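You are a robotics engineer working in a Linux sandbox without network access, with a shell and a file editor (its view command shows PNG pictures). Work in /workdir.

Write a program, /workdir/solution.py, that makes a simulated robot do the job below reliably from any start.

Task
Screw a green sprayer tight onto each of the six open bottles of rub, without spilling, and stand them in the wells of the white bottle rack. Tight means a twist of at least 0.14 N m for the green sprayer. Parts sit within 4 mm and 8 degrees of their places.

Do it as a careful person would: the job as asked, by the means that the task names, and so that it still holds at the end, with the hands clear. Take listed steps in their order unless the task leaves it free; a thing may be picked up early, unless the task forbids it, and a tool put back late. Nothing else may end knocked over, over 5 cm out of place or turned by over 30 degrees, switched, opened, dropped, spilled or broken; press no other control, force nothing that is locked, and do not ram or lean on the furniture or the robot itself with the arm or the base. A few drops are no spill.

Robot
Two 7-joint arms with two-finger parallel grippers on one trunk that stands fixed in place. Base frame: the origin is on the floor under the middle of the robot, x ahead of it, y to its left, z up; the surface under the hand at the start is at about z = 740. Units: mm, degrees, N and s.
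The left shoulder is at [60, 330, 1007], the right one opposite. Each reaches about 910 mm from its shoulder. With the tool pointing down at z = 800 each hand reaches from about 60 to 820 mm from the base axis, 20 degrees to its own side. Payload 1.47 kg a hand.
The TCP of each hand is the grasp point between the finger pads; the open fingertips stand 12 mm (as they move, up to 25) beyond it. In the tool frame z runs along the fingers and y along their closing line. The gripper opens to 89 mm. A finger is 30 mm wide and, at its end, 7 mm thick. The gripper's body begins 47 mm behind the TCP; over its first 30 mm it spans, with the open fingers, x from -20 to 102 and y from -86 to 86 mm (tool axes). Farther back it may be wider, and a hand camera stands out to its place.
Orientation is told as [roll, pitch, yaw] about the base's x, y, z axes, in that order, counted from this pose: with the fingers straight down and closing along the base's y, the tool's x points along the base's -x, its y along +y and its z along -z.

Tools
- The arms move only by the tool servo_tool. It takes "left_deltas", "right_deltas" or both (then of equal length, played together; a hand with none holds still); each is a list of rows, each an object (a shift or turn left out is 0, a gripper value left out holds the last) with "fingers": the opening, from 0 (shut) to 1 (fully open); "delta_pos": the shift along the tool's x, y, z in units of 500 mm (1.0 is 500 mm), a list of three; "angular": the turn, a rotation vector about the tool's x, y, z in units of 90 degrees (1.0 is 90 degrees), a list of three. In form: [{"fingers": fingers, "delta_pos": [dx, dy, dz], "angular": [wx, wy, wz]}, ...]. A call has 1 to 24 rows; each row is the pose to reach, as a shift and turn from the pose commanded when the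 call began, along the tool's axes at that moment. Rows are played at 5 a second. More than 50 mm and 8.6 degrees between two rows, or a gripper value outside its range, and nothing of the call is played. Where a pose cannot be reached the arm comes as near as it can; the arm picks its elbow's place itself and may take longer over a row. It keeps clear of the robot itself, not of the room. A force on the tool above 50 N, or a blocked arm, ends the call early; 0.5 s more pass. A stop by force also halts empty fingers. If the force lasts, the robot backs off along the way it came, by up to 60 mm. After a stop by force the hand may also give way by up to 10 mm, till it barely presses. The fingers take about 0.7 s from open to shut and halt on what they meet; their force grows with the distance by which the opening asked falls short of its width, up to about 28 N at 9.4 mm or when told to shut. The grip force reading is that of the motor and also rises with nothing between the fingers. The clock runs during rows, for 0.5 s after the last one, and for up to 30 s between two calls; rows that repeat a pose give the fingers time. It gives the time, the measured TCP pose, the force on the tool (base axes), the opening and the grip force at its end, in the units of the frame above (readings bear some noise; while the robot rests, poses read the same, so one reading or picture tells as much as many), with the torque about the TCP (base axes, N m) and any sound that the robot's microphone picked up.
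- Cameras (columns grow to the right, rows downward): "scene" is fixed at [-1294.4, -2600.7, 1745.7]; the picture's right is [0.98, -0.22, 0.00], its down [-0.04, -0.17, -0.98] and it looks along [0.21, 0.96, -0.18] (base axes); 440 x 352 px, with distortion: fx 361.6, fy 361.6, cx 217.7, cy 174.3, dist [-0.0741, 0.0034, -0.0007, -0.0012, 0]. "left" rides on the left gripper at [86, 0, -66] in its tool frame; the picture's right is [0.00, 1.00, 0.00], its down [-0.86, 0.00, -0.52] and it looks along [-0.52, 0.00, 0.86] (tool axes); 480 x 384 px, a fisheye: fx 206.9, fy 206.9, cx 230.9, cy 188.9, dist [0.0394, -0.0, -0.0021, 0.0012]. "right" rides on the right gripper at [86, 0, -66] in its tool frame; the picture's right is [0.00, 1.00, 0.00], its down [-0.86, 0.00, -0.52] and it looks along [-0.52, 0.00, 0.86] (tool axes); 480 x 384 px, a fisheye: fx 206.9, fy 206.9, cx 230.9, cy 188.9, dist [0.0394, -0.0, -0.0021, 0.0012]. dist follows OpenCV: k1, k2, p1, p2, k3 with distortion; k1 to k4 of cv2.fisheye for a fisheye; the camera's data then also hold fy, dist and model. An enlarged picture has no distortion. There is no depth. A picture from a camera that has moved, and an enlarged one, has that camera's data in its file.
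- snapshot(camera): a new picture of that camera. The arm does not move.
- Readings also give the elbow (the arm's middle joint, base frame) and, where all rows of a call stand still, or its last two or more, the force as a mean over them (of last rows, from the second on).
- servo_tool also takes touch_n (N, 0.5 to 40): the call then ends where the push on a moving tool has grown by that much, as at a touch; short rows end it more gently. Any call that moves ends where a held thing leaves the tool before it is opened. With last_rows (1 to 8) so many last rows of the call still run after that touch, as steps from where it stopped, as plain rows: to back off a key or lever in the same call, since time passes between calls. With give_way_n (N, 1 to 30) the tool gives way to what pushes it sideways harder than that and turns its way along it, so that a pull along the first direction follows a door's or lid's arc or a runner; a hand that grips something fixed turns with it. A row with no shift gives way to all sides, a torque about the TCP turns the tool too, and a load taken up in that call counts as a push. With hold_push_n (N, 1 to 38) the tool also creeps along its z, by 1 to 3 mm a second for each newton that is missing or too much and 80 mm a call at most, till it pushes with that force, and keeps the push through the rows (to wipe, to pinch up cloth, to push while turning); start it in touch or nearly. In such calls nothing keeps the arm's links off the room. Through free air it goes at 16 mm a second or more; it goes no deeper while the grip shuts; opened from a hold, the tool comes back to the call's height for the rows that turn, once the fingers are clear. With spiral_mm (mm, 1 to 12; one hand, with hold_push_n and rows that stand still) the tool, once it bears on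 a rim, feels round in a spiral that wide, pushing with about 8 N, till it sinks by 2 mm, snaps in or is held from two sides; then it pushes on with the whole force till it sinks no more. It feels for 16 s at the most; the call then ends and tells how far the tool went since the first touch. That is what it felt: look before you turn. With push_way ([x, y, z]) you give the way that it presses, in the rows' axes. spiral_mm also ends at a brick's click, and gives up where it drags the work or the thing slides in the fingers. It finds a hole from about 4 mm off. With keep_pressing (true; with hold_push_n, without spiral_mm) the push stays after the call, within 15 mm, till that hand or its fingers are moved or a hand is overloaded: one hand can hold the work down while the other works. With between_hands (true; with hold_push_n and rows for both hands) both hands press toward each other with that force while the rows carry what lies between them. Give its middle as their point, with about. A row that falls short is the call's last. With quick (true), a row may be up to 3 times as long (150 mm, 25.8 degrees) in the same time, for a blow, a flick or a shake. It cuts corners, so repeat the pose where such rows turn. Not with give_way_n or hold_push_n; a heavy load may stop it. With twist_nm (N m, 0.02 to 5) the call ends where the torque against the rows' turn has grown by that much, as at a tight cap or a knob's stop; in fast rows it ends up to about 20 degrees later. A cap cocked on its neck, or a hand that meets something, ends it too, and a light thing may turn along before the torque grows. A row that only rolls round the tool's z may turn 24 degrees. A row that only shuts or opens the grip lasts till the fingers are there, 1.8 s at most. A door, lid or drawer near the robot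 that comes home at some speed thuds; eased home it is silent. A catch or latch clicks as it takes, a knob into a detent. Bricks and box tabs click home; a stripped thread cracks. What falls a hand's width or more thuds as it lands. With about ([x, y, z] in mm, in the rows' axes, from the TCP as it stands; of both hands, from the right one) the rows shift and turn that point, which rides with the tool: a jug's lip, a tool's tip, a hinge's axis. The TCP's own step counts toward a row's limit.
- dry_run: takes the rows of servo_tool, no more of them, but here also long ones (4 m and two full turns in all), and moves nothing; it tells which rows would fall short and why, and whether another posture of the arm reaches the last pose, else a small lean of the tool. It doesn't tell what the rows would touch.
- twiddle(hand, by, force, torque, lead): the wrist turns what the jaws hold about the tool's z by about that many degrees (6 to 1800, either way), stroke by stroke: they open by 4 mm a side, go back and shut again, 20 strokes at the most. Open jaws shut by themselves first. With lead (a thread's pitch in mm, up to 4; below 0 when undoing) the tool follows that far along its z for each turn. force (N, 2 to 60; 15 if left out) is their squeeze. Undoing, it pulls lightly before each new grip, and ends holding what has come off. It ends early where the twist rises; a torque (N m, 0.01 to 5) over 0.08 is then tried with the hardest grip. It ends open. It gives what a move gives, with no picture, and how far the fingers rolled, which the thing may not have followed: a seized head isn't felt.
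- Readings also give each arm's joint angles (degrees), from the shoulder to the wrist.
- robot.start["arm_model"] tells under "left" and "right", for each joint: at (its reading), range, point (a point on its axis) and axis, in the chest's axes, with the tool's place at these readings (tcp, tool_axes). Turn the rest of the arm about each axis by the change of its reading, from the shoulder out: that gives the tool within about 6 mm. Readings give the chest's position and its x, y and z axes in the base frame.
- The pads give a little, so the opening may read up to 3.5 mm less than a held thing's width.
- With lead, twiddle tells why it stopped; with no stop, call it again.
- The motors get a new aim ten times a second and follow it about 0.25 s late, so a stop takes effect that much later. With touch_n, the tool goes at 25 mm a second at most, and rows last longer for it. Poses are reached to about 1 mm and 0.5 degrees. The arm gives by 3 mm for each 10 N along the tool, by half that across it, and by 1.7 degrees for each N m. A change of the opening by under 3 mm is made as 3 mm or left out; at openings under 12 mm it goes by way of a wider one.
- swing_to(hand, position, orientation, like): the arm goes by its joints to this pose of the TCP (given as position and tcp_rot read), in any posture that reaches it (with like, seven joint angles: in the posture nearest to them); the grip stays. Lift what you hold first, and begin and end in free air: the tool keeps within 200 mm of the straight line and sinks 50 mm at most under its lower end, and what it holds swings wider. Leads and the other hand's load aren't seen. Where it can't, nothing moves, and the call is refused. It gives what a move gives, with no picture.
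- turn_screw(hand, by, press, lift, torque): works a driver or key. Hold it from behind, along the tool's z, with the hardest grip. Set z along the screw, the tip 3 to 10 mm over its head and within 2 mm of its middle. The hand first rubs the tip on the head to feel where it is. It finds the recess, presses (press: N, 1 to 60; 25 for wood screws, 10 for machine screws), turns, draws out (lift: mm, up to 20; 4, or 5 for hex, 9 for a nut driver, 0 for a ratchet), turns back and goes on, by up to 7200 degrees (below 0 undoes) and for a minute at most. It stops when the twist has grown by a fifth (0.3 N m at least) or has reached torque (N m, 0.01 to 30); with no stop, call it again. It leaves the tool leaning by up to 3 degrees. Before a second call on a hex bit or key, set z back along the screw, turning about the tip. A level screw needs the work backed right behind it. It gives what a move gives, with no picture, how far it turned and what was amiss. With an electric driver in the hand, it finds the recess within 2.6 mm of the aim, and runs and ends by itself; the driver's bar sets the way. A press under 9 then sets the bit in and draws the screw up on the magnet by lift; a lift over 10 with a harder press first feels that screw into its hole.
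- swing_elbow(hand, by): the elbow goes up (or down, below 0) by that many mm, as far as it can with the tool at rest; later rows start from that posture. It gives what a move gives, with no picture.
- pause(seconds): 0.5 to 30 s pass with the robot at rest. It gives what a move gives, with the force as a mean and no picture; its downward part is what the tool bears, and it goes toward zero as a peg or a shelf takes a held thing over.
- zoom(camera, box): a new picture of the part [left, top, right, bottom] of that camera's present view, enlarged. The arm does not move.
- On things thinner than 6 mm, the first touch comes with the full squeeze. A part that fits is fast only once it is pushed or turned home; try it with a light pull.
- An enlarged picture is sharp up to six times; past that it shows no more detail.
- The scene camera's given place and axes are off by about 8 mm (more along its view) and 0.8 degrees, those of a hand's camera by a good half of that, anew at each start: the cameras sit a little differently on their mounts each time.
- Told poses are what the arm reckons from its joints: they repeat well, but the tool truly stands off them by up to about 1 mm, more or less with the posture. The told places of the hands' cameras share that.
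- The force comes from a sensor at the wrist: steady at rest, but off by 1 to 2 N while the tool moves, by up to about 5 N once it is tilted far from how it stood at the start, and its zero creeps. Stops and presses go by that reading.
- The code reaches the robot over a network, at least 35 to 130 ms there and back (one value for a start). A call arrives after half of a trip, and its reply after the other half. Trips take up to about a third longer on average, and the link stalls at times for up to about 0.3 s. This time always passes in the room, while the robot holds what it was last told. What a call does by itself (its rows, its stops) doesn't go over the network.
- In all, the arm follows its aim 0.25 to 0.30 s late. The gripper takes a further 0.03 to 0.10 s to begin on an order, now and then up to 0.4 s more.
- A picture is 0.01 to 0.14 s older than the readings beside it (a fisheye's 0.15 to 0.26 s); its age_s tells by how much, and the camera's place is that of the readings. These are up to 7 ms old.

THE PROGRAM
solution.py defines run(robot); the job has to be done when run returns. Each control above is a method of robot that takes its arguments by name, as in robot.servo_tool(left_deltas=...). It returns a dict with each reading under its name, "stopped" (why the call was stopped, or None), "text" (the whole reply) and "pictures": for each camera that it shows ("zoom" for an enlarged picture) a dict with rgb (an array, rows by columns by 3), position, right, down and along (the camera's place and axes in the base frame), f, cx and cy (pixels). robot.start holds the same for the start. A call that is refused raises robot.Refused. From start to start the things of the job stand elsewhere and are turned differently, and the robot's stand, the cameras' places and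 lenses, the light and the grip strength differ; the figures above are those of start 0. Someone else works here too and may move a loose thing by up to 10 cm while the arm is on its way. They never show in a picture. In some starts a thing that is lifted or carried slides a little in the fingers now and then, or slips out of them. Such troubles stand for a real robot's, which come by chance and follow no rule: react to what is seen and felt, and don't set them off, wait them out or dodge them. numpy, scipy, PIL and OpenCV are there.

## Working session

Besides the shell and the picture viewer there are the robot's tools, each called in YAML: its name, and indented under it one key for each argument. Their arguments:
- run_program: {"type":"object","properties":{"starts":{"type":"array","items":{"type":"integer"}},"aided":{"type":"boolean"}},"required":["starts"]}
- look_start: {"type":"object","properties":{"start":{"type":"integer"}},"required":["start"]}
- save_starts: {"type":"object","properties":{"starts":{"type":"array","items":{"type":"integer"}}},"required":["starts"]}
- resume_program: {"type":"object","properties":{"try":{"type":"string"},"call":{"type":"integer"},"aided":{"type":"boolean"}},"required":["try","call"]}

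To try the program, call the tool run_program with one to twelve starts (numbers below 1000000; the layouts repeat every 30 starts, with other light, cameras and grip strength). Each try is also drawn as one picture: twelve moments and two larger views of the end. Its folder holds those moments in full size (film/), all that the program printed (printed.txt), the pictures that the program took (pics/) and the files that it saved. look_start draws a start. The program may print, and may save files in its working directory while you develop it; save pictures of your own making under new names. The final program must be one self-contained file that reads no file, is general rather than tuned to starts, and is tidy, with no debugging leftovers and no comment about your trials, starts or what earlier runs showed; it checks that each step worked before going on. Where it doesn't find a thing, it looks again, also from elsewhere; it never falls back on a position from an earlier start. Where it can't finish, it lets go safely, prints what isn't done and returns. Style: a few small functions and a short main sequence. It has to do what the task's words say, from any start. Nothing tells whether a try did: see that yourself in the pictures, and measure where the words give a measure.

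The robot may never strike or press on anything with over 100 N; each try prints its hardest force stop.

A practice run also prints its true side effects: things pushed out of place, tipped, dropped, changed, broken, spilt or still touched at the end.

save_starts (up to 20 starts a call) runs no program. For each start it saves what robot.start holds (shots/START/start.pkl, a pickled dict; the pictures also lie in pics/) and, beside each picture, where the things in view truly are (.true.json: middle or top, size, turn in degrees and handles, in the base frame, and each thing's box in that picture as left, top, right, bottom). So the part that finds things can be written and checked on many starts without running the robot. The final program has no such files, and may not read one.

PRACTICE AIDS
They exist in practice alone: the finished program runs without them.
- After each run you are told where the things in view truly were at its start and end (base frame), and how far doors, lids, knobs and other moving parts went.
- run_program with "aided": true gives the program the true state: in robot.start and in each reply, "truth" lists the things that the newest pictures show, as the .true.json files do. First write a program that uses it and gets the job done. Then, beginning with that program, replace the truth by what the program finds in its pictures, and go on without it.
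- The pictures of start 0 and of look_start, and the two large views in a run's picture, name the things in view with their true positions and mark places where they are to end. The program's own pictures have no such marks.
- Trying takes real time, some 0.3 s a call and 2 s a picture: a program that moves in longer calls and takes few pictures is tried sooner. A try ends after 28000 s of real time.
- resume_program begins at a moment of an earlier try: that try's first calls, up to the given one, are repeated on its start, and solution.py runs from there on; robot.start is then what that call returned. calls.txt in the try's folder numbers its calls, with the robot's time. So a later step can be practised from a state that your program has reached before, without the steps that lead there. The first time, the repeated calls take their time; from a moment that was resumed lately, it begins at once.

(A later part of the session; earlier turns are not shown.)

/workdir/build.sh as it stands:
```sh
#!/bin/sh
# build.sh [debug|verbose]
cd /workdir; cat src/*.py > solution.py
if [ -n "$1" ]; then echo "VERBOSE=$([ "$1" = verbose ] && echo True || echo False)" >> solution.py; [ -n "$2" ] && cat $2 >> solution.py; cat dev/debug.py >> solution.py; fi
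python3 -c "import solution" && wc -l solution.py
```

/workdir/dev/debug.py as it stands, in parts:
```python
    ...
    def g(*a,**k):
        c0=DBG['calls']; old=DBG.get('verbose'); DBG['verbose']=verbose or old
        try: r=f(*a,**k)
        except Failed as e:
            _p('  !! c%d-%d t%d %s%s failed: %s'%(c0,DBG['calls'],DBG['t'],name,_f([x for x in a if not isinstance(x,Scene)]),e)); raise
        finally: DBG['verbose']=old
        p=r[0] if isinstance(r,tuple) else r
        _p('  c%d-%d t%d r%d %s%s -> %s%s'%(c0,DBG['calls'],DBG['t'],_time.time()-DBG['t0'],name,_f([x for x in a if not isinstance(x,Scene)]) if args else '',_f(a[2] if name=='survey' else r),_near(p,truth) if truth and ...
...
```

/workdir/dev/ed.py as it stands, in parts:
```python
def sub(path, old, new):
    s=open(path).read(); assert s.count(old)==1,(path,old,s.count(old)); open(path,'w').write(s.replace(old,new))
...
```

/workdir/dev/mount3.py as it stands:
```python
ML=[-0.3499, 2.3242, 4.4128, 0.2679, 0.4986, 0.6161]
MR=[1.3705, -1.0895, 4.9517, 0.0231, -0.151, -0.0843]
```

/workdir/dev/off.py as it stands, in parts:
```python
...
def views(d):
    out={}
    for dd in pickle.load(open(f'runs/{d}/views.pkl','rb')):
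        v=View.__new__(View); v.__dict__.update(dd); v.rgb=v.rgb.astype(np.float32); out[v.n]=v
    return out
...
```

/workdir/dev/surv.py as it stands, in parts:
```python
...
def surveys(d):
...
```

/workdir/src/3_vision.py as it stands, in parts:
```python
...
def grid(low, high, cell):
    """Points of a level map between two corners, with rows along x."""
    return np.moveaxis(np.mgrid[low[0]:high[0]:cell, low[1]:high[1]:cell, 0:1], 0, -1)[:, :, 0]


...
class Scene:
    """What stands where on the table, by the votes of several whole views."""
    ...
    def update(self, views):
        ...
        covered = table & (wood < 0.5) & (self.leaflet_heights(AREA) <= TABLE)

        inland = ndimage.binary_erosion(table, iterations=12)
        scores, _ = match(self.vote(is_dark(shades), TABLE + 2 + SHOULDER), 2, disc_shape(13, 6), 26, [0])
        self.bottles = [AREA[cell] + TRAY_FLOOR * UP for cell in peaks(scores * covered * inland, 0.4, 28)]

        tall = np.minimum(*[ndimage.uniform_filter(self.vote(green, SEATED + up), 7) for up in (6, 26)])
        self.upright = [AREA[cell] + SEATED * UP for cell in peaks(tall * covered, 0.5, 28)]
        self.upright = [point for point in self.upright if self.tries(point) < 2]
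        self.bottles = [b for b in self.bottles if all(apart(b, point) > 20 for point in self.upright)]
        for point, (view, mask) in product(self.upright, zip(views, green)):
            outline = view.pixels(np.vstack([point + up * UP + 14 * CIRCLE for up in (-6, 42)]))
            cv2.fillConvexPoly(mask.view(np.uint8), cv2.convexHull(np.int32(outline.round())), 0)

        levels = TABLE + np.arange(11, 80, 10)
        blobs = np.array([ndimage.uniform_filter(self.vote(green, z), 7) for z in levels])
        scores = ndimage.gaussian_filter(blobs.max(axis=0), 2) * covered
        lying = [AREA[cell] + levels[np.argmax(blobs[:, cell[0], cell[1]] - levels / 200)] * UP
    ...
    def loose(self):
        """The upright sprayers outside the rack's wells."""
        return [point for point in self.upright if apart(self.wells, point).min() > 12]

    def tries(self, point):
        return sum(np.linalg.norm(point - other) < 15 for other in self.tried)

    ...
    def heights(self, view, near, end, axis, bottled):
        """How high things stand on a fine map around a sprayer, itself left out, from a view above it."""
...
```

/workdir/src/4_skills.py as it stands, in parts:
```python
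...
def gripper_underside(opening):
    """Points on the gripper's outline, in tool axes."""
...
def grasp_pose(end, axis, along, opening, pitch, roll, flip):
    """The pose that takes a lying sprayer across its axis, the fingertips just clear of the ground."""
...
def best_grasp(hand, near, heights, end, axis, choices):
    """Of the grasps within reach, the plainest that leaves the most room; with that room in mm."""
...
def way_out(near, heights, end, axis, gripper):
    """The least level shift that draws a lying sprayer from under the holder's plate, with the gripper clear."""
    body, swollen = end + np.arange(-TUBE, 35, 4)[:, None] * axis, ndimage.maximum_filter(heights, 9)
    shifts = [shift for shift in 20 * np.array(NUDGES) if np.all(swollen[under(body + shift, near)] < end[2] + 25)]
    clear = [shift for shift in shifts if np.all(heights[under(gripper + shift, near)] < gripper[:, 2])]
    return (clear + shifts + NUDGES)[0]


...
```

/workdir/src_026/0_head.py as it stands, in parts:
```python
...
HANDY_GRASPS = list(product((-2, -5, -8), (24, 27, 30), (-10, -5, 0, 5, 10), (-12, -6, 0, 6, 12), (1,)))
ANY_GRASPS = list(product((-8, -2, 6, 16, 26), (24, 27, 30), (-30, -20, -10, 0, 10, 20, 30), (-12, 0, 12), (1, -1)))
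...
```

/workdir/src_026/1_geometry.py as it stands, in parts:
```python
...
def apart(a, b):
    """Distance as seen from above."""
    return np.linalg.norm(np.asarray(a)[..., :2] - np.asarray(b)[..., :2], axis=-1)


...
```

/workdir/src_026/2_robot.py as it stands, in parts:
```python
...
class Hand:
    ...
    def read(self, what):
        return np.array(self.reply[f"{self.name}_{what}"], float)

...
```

```bash
cd /workdir; cat dev/ed.py; cat dev/surv.py; cat dev/off.py; cat dev/debug.py; cat dev/faults.py
```

```text
def sub(path, old, new):
    s=open(path).read(); assert s.count(old)==1,(path,old,s.count(old)); open(path,'w').write(s.replace(old,new))
def cut(path, a, b, new):
    s=open(path).read(); i=s.index(a); j=s.index(b,i) if b else len(s); open(path,'w').write(s[:i]+new+s[j:])
H,G,R,V,S,M=['/workdir/src/'+n for n in ('0_head.py','1_geometry.py','2_robot.py','3_vision.py','4_skills.py','5_main.py')]
exec(open('dev/off.py').read())
import re
def surveys(d):
    V=views(d); out=[]
    for l in open('runs/%s/log.txt'%d):
        if ' survey' in l:
            a,b=map(int,re.search(r'c(\d+)-(\d+)',l).groups()); vs=[V[k] for k in V if a<k<=b]
            last={v.hand:v.mount for v in V.values()}
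            for v in vs: v.mount=last[v.hand]
            if len(vs)==8: out.append(vs)
    return out
def truths(vs,name):
    T=[]
    for v in vs:
        for t in v.truth:
            if name in t['name'] and all(np.linalg.norm(np.subtract(t['centre'],u['centre']))>4 for u in T): T.append(t)
    return T
import glob,pickle,sys,time
for f in sorted(glob.glob('/workdir/src/*.py')): exec(compile(open(f).read(),f,'exec'))
np.set_printoptions(precision=2,suppress=True,linewidth=200)
def load(d):
    T,out=pickle.load(open(d+'/data.pkl','rb')); res=[]; M={'left':np.zeros(6),'right':np.zeros(6)}
    for h,tag,dd in out:
        v=View.__new__(View); v.__dict__.update(dd); v.mount=M[h]; res.append((h,tag,v))
    return T,res,M
def get(T,n): return [np.array(t['centre']) for t in T if t['name'].startswith(n)]
def tile(ims,cols,out='pics/m.png',sc=1):
    ims=[np.nan_to_num(np.asarray(i,np.float32)) for i in ims]
    ims=[np.dstack([i]*3) if i.ndim==2 else i[...,::-1] for i in ims]
    h=max(i.shape[0] for i in ims); w=max(i.shape[1] for i in ims); res=[]
    for i in ims:
        c=np.zeros((h,w,3),np.uint8); c[:i.shape[0],:i.shape[1]]=np.clip(i,0,255); res.append(c)
    while len(res)%cols: res.append(res[0]*0)
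    im=np.vstack([np.hstack(res[i:i+cols]) for i in range(0,len(res),cols)])
    cv2.imwrite(out,cv2.resize(im,None,fx=sc,fy=sc,interpolation=cv2.INTER_AREA if sc<1 else cv2.INTER_CUBIC))
def views(d):
    out={}
    for dd in pickle.load(open(f'runs/{d}/views.pkl','rb')):
        v=View.__new__(View); v.__dict__.update(dd); v.rgb=v.rgb.astype(np.float32); out[v.n]=v
    return out
def overlay(v,e,ax):
    im=v.rgb.copy(); px=np.indices(im.shape[:2]).reshape(2,-1).T[:,::-1]
    dd=outside_sprayer(v,px,np.array(e,float),frame(np.array(ax,float),np.array([1,.3,.2]))).reshape(im.shape[:2]); im[abs(dd)<.6]=(255,0,0); return im


# ---- development logging
import pickle, functools, traceback, time as _time
np.set_printoptions(precision=1,suppress=True,linewidth=200)
DBG=dict(truth=[],t=0,views=[],calls=0,t0=_time.time(),last={},log=open('log.txt','w'))
def _p(*a): print(*a,file=DBG['log'],flush=True)
def _f(x):
    if isinstance(x,np.ndarray): return (str(np.round(x,3).tolist()) if x.ndim==1 and abs(x).max()<=1.001 else str(x)) if x.ndim==1 else 'M'
    if isinstance(x,(tuple,list)): return '('+','.join(_f(k) for k in x[:8])+')'
    if isinstance(x,(float,np.floating)): return '%.2f'%x
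    if isinstance(x,Hand): return x.name
    if isinstance(x,View): return 'v%d'%getattr(x,'n',-1)
    if isinstance(x,Scene): return 'Scene(rack %s b%s lying %s up %s)'%(x.rack[:2],[k[:2].astype(int).tolist() for k in x.bottles],[k.astype(int).tolist() for k in x.lying],[k[:2].astype(int).tolist() for k in x.upright])
    return str(x)[:40]
def _near(p,name):
    c=[t for t in DBG['truth'] if name in t['name'] and 'holder' not in t['name']]
    if not c: return ''
    t=min(c,key=lambda t:apart(t['centre'],p)+.2*abs(t['centre'][2]-p[2])); return ' | true %s tilt %s'%(t['centre'],t.get('tilt'))
_call=Hand.call
def call(self,control,**a):
    o=_call(self,control,**a); DBG['calls']+=1; DBG['t']=o.get('time',DBG['t'])
    if isinstance(o.get('truth'),list) and o.get('pictures'): DBG['truth']=o['truth']
    snd=[l for l in o['text'].split('\n') if 'heard' in l.lower()]
    st=(o.get('stopped') or '')
    if st or snd or DBG.get('verbose') and control=='servo_tool':
        _p('      c%d'%DBG['calls'],self.name,control,'TOUCH' if 'as much as was asked' in st else 'TWIST' if 'torque grew' in st else 'STOP '+st[:200] if st else '',snd or '',o[self.name+'_position'],'F',o[self.name+'_ft_force'],'M',o[self.name+'_moment'],'op',o[self.name+'_opening'],'g',o[self.name+'_grip_force'],'rot',o[self.name+'_tcp_rot'])
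    return o
Hand.call=call
_look=Hand.look
def look(self,*a):
    v=_look(self,*a); v.n=DBG['calls']
    d=dict(v.__dict__); d['rgb']=d['rgb'].astype(np.uint8); d['mount']=d['mount'].copy(); d['truth']=DBG['truth']; d['pose']=self.pose; d['hand']=self.name; DBG['views'].append(d); return v
Hand.look=look
def _wrap(name,truth=None,args=False,verbose=False):
    f=globals()[name]
    @functools.wraps(f)
    def g(*a,**k):
        c0=DBG['calls']; old=DBG.get('verbose'); DBG['verbose']=verbose or old
        try: r=f(*a,**k)
        except Failed as e:
            _p('  !! c%d-%d t%d %s%s failed: %s'%(c0,DBG['calls'],DBG['t'],name,_f([x for x in a if not isinstance(x,Scene)]),e)); raise
        finally: DBG['verbose']=old
        p=r[0] if isinstance(r,tuple) else r
        _p('  c%d-%d t%d r%d %s%s -> %s%s'%(c0,DBG['calls'],DBG['t'],_time.time()-DBG['t0'],name,_f([x for x in a if not isinstance(x,Scene)]) if args else '',_f(a[2] if name=='survey' else r),_near(p,truth) if truth and p is not None else '')); return r
    globals()[name]=g
for _n in ('survey','calibrate','best_grasp','put_down','hang','in_hand','insert','clamp','take_upright','tap_home','present','back_off','dark_disc','on_a_bottle'):
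    if _n in globals(): _wrap(_n)
_wrap('pick_up',args=True); _wrap('stand_in_well',args=True); _wrap('fit_sprayer','green'); _wrap('find_bottle','bottle of'); _wrap('tighten'); _wrap('run_down',verbose=VERBOSE)
_run=run
def run(robot):
    try: _run(robot)
    except Exception: traceback.print_exc(limit=-3,file=__import__('sys').stdout)
    finally: pickle.dump(DBG['views'],open('views.pkl','wb')); print('real %d s'%(_time.time()-DBG['t0']))

# ---- fault injection (development only)
import sys
FI=dict(racked=0,plan=None,stop=3,done=set())
class Enough(BaseException): pass
def _drop(hand,why):
    _p('  ## FAULT',why,'at',hand.pose[0]); hand.let_go(14); hand.grip(0); raise Failed('injected '+why)
def _due(name):
    if FI['plan'] and FI['racked']<len(FI['plan']) and FI['plan'][FI['racked']]==name and FI['racked'] not in FI['done']:
        FI['done'].add(FI['racked']); return True
def _hook(name,before=None,after=None):
    f=globals()[name]
    def g(*a,**k):
        if before: before(*a)
        r=f(*a,**k)
        if after: after(*a)
        return r
    globals()[name]=g
def _fail(why): _p('  ## FAULT',why); raise Failed('injected '+why)
def _caller(): return [f.name for f in __import__('traceback').extract_stack()]
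_hook('pick_up',after=lambda h,*a: _due('pick') and _drop(h,'pick'))
_hook('present',after=lambda h,*a: _due('present') and _drop(h,'present'))
_hook('insert',before=lambda h,*a: _due('bare') and _drop(h,'bare'),after=lambda h,*a: _due('seated') and _fail('seated'))
def _hang(h):
    c=_caller()
    if 'insert' in c and _due('overbottle'): _drop(h,'overbottle')
    if 'clamp' in c and _due('station'): _drop(h,'station')
    if 'stand_in_well' in c and _due('overrack'): h.move(h.aim[0]+(14,9,0)); _drop(h,'overrack')
    if 'stand_in_well' in c and _due('lowrack'): h.move(h.aim[0]+(9,-6,-80)); _drop(h,'lowrack')
    if 'stand_in_well' in c and _due('wellfail'): _fail('wellfail')
_hook('hang',after=_hang)
def _lift(h,*a):
    for n,z in (('lift60',60),('lift110',110)):
        if _due(n): h.move(h.aim[0]+z*UP,turn(X,4)@h.aim[1]); _drop(h,n)
_hook('run_down',after=_lift)
_hook('clamp',after=lambda l,r,*a: _due('clamped') and _fail('clamped'))
def _racked(*a):
    FI['racked']+=1
    if FI['racked']>=FI['stop']: raise Enough()
_hook('stand_in_well',before=lambda h,*a: _due('tight') and (h.move(h.aim[0],turn(X,25)@h.aim[1]),_drop(h,'tight')),after=_racked)
PLANS=[('lift60','seated','pick'),('lift110','present','wellfail'),('clamped','bare','lowrack'),('overbottle','station','overrack'),
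       ('overrack','lift110','tight'),('lift110','lowrack','overbottle'),('station','clamped','present'),('tight','overbottle','lift60'),
       ('lift60','overrack','bare'),('lowrack','lift110','station'),('seated','tight','lift110'),('lift110','pick','overrack')]
RACKS=__RACKS__
_run0=run
def run(robot):
    c=[t['centre'] for t in robot.start['truth'] if 'rack' in t['name']][0]
    FI['plan']=PLANS[int(np.argmin(apart(np.array(RACKS),c)))]; print(FI['plan'])
    try: _run0(robot)
    except Enough: print('enough')
```

```bash
cd /workdir; cat > /tmp/e.py <<'EOF'
exec(open('dev/ed.py').read())
sub(V,'''        self.upright = [point for point in self.upright if self.tries(point) < 2]
''','''        # One that twice could not be taken as standing may be lying on top of something.
        self.upright = [point for point in self.upright if self.tries(point) % 3 < 2 or self.in_rack(point)]
''')
sub(V,'''        """The upright sprayers outside the rack's wells."""
        return [point for point in self.upright if apart(self.wells, point).min() > 12]
''','''        return [point for point in self.upright if not self.in_rack(point)]

    def in_rack(self, point):
        return apart(self.wells, point).min() <= 12
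''')
EOF
python3 /tmp/e.py; ./build.sh; cat > /tmp/t.py <<'EOF'
exec(open('dev/surv.py').read())
import os
for d in sorted(os.listdir('runs')):
    if not d.startswith(('026','027')): continue
    S=surveys(d); sc=Scene(); out=[]
    for vs in S:
        try:
            sc.update(vs); out.append('%d/%d/%d/%d'%(len(sc.bottles),len(sc.lying),len(sc.loose),6-len(sc.free_wells)))
        except Failed as e: out.append(str(e))
    print(d,' '.join(out),flush=True)
EOF
time timeout 560 python3 /tmp/t.py
```

```text
1014 solution.py
026_start61 6/6/0/0 0/0/0/6
026_start62 6/6/0/0 6/6/0/0 0/0/0/6
026_start64 6/6/0/0 4/4/0/2 3/3/0/2 0/1/0/5 0/0/0/6
026_start67 6/6/0/0 5/4/0/1 4/4/0/1 4/4/1/1 2/2/1/3 0/0/0/6
026_start69 6/6/0/0 6/6/0/0 4/4/0/2 0/0/0/6
026_start77 6/6/0/0 1/1/0/5 0/0/0/6
026_start78 6/6/0/0 4/4/0/2 0/0/0/6
026_start82 6/6/0/0 0/0/0/6
026_start83 6/6/0/0 5/5/0/1 0/0/0/6
026_start85 6/6/0/0 2/2/0/4 1/1/0/5 0/0/0/6
026_start86 6/6/0/0 2/3/0/3 0/0/0/6
026_start88 6/6/0/0 5/5/0/1 3/3/0/3 0/0/0/6
027_start60 6/6/0/0 5/5/1/0 5/5/1/0 5/5/0/1 4/4/0/1 4/4/0/2
027_start63 6/6/0/0 5/5/1/0 5/5/0/1 3/4/0/2
027_start65 6/6/0/0 5/6/0/0 5/5/0/1 3/3/0/2
027_start66 6/6/0/0 5/5/1/0 4/4/1/1 3/3/1/2
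027_start68 6/6/0/0 5/5/1/0 5/8/0/0 4/4/1/1 3/4/0/2
027_start70 6/6/0/0 5/6/0/0 4/5/0/1 3/5/0/1 3/5/0/1 3/4/0/1 3/3/0/2 2/3/1/2
027_start71 6/6/0/0 5/5/1/0 5/5/0/1 4/5/0/1 4/3/1/2 4/3/1/2 4/3/1/2 4/3/1/2 4/3/1/2 4/3/1/2 4/3/1/2 4/3/1/2 4/3/1/2 4/3/1/2 4/3/1/2
027_start72 6/6/0/0 5/6/0/0 4/4/1/1 3/3/1/2
027_start74 6/6/0/0 5/5/1/0 4/5/0/1
027_start75 6/6/0/0 6/6/0/0 5/6/0/0 3/4/1/1 2/3/0/2
027_start80 6/6/0/0 5/5/0/0 4/5/0/1 4/5/0/1 2/3/1/2
027_start84 6/7/0/0 5/6/1/0 5/5/0/1 4/5/0/1 3/3/1/2
real	5m16.775s
user	5m15.668s
sys	0m4.902s
```

```bash
cd /workdir; grep -n "pick_up\|best_grasp\|fit_sprayer" runs/026_start69/log.txt | head -30; ls runs | tail -40 | tr '\n' ' '; ls /tmp/*.py
```

```text
173:  c90-90 t147 r146 fit_sprayer -> ([556.7 249.2 752.4],[-0.974, 0.191, -0.123]) | true [558.0, 249.0, 752.0] tilt 97
175:  c90-90 t147 r146 best_grasp -> ((-2,30,0,0,1),-1)
176:  c90-90 t147 r146 best_grasp -> ((16,30,0,0,1),4)
177:  c95-95 t153 r150 fit_sprayer -> ([556.7 249.5 750.9],[-0.973, 0.195, -0.123]) | true [558.0, 249.0, 752.0] tilt 97
178:  c87-99 t160 r156 pick_up(left,[544. 250. 751.]) -> ([15.9 -0.  16.6],[-0.992, 0.0, 0.123],False)
183:  c141-141 t233 r213 fit_sprayer -> ([702.4 409.3 752.3],[-0.978, 0.169, -0.124]) | true [704.0, 409.0, 752.0] tilt 97
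185:  c141-141 t233 r213 best_grasp -> ((-2,30,0,0,1),4)
186:  c146-146 t239 r217 fit_sprayer -> ([702.4 409.5 751.7],[-0.978, 0.17, -0.124]) | true [704.0, 409.0, 752.0] tilt 97
187:  c138-150 t247 r222 pick_up(left,[690. 410. 751.]) -> ([-2.   0.  15.8],[-0.992, 0.0, 0.124],True)
189:  c164-164 t266 r242 fit_sprayer -> ([464.6  24.1 973.7],[-0.0, -0.0, 1.0]) | true [466.0, 24.0, 973.0] tilt 0
193:  c179-179 t286 r261 fit_sprayer -> ([490.5 -80.3 846.9],[-0.011, -0.001, 1.0]) | true [492.0, -80.0, 846.0] tilt 0
199:  c210-210 t336 r313 fit_sprayer -> ([489.1 -79.5 786.6],[0.003, -0.008, 1.0]) | true [491.0, -79.0, 785.0] tilt 0
202:  c222-222 t350 r330 fit_sprayer -> ([466.   23.8 976.1],[0.005, -0.0, 1.0]) | true [468.0, 25.0, 974.0] tilt 0
205:  c233-233 t367 r352 fit_sprayer -> ([464.8  24.  974.3],[0.006, -0.004, 1.0]) | true [466.0, 24.0, 973.0] tilt 0
212:  c262-262 t410 r405 fit_sprayer -> ([599.1 149.1 912.9],[0.0, 0.006, 1.0]) | true [600.0, 149.0, 911.0] tilt 0
217:  c273-273 t430 r424 fit_sprayer -> ([406.6  79.3 752.2],[0.67, 0.731, -0.128]) | true [405.0, 78.0, 752.0] tilt 97
219:  c273-273 t430 r424 best_grasp -> ((-2,30,0,0,1),4)
220:  c278-278 t436 r431 fit_sprayer -> ([406.5  79.4 751.1],[0.671, 0.732, -0.122]) | true [405.0, 78.0, 752.0] tilt 97
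221:  c270-282 t443 r437 pick_up(left,[414.  88. 751.]) -> ([-2.  -0.  16.4],[-0.993, -0.0, 0.122],True)
223:  c295-295 t464 r459 fit_sprayer -> ([464.4  24.2 974.8],[-0.006, -0.002, 1.0]) | true [466.0, 24.0, 973.0] tilt 1
227:  c310-310 t484 r481 fit_sprayer -> ([ 558.1 -128.9  847.1],[-0.018, -0.014, 1.0]) | true [560.0, -129.0, 846.0] tilt 0
233:  c341-341 t533 r604 fit_sprayer -> ([ 557.3 -130.6  786.7],[0.005, 0.005, 1.0]) | true [559.0, -130.0, 785.0] tilt 0
236:  c353-353 t548 r639 fit_sprayer -> ([465.4  24.4 975. ],[0.006, -0.001, 1.0]) | true [467.0, 25.0, 973.0] tilt 0
239:  c364-364 t566 r691 fit_sprayer -> ([464.9  24.4 974.2],[0.003, 0.004, 1.0]) | true [466.0, 25.0, 973.0] tilt 0
246:  c393-393 t608 r830 fit_sprayer -> ([609.3  97.8 913.6],[-0.004, 0.007, 1.0]) | true [610.0, 98.0, 912.0] tilt 0
251:  c404-404 t628 r890 fit_sprayer -> ([377.8 -25.8 752.3],[-0.018, 0.992, -0.127]) | true [378.0, -27.0, 752.0] tilt 97
253:  c404-404 t628 r890 best_grasp -> ((-2,30,0,0,1),4)
254:  c409-409 t634 r901 fit_sprayer -> ([377.9 -25.8 752.1],[-0.018, 0.991, -0.13]) | true [378.0, -27.0, 752.0] tilt 97
255:  !! c401-412 t640 pick_up(left,[378. -14. 751.]) failed: the fingers missed the sprayer
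258:  c450-450 t703 r1027 fit_sprayer -> ([394.   53.7 752.4],[0.743, 0.657, -0.126]) | true [393.0, 53.0, 752.0] tilt 97
022_start3 023_start3 024_start3 025_start31 025_start32 025_start34 025_start37 025_start39 025_start40 025_start47 025_start48 025_start53 025_start55 025_start56 025_start58 026_start61 026_start62 026_start64 026_start67 026_start69 026_start77 026_start78 026_start82 026_start83 026_start85 026_start86 026_start88 027_start60 027_start63 027_start65 027_start66 027_start68 027_start70 027_start71 027_start72 027_start74 027_start75 027_start80 027_start84 028_start3 /tmp/e.py
/tmp/faults.py
/tmp/t.py
```

```bash
cd /workdir; cat > /tmp/t.py <<'EOF'
exec(open('dev/surv.py').read())
import os
class FH:
    name='left'; shoulder=np.array([60,330,1007.])
    def spare_reach(s,p,r): return 700 - np.linalg.norm(p - 245 * r[:, 2] - s.shoulder)
for d in sorted(os.listdir('runs')):
    if d not in ('026_start69','027_start84','026_start64','026_start78','026_start88'): continue
    V=views(d); sc=Scene(); sc.update(surveys(d)[0]); L=open('runs/%s/log.txt'%d).read().split('\n')
    for i,l in enumerate(L):
        m=re.search(r'c(\d+)-\d+ .*on_a_bottle',l)
        if m:
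            v=V[int(m.group(1))]; g=re.search(r'-> \(\[(.*?)\],\[(.*?)\]',L[i-1]); end=np.array(g.group(1).split(),float); axis=np.array(g.group(2).split(','),float)
            near=grid(end-150,end+150,1.); h=sc.heights(v,near,end,axis,False)
            gr,room=best_grasp(FH(),near,h,end,axis,HANDY_GRASPS)
            if room<1: gr,room=best_grasp(FH(),near,h,end,axis,ANY_GRASPS)
            if gr is None: print(d,v.n,'none'); continue
            p,r=grasp_pose(end,axis,*gr)
            print(d,v.n,end,gr,room,way_out(near,h,end,axis,p+gripper_underside(20)@r.T),flush=True)
EOF
time timeout 560 python3 /tmp/t.py
```

```text
026_start64 89 [460.  267.5 752.5] (-2, 30, 0, 12, 1) 2 [0. 0. 0.]
026_start64 218 [386.2 100.4 752.5] (-2, 30, 0, 0, 1) 4 [0. 0. 0.]
026_start64 347 [588.4  61.2 753. ] (6, 30, 0, 0, 1) 3 [0. 0. 0.]
026_start64 398 [376.9  25.3 752.5] (-2, 30, 0, 0, 1) 4 [0. 0. 0.]
026_start64 564 [413.9 226.6 752.4] (-2, 30, 0, 0, 1) 4 [0. 0. 0.]
026_start64 694 [419.  267.6 752.4] (-2, 30, 0, 0, 1) 4 [0. 0. 0.]
026_start64 825 [373.2 -49.9 752.5] (-2, 30, 0, 0, 1) 4 [0. 0. 0.]
026_start69 90 [556.7 249.2 752.4] (16, 30, 0, 0, 1) 4 [-31.06  12.81   0.  ]
026_start69 141 [702.4 409.3 752.3] (-2, 30, 0, 0, 1) 4 [0. 0. 0.]
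026_start69 273 [406.6  79.3 752.2] (-2, 30, 0, 0, 1) 4 [0. 0. 0.]
026_start69 404 [377.8 -25.8 752.3] (-2, 30, 0, 0, 1) 4 [0. 0. 0.]
026_start69 450 [394.   53.7 752.4] (-2, 30, 0, 0, 1) 4 [0. 0. 0.]
026_start69 581 [523.9 419.4 752.3] (-2, 30, 0, 0, 1) 4 [0. 0. 0.]
026_start69 712 [458.2 196.6 752.3] (-2, 30, 0, 0, 1) 4 [0. 0. 0.]
026_start69 843 [679.7 127.7 752.3] (-2, 30, 0, 0, 1) 4 [0. 0. 0.]
026_start78 90 [435.6 151.1 752.3] (-2, 30, 0, 0, 1) 4 [0. 0. 0.]
026_start78 223 [644.7 -94.5 752.3] (-2, 30, 10, -12, 1) 4 [0. 0. 0.]
026_start78 354 [ 600.1 -240.9  752.2] (-2, 30, 20, -12, -1) 4 [0. 0. 0.]
026_start78 405 [672.3 209.4 752.3] (-2, 30, 0, 0, 1) 4 [0. 0. 0.]
026_start78 537 [466.6 260.  752.3] (-2, 30, 0, 0, 1) 4 [0. 0. 0.]
026_start78 667 [359.7 201.2 752.1] (-2, 30, 0, 0, 1) 4 [0. 0. 0.]
026_start78 798 [435.6  86.4 752.2] (-2, 30, 0, 0, 1) 4 [0. 0. 0.]
026_start88 88 [592.8 188.1 752.4] (-2, 24, -10, -12, 1) 3 [0. 0. 0.]
026_start88 220 [717.5  51.2 752.6] (26, 30, 0, -12, 1) 4 [0. 0. 0.]
026_start88 270 [571.7 448.6 752.5] (-2, 30, 0, 0, 1) 4 [0. 0. 0.]
026_start88 402 [544.7  53.4 752.5] (-2, 30, 0, 0, 1) 4 [0. 0. 0.]
026_start88 535 [690.6 113.9 752.4] (-2, 27, 10, 12, -1) 0 [  1.39 -15.78   0.  ]
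026_start88 586 [654.3 112.7 752.4] (-2, 30, 0, 0, 1) 4 [0. 0. 0.]
026_start88 717 [413.3  32.6 752.4] (-2, 30, 0, 0, 1) 4 [0. 0. 0.]
026_start88 847 [362.9 -34.4 752.5] (-2, 30, 0, 0, 1) 4 [0. 0. 0.]
027_start84 89 [391.9 185.3 752.7] (-2, 30, 0, 0, 1) 4 [0. 0. 0.]
027_start84 274 [432.2 283.2 752.8] (-2, 30, 0, -6, 1) 3 [-22.06  -3.9    0.  ]
027_start84 324 [346.3 132.4 752.9] (-2, 30, 0, 0, 1) 4 [0. 0. 0.]
027_start84 532 [587.1 313.9 752.9] (-2, 30, 0, 0, 1) 4 [0. 0. 0.]
real	0m20.049s
user	0m18.744s
sys	0m1.646s
```

```bash
cd /workdir; ./build.sh; cp -r src src_029; md5sum solution.py
```

```text
1014 solution.py
b7776747562bc6fc79f9029a4005936f  solution.py
```

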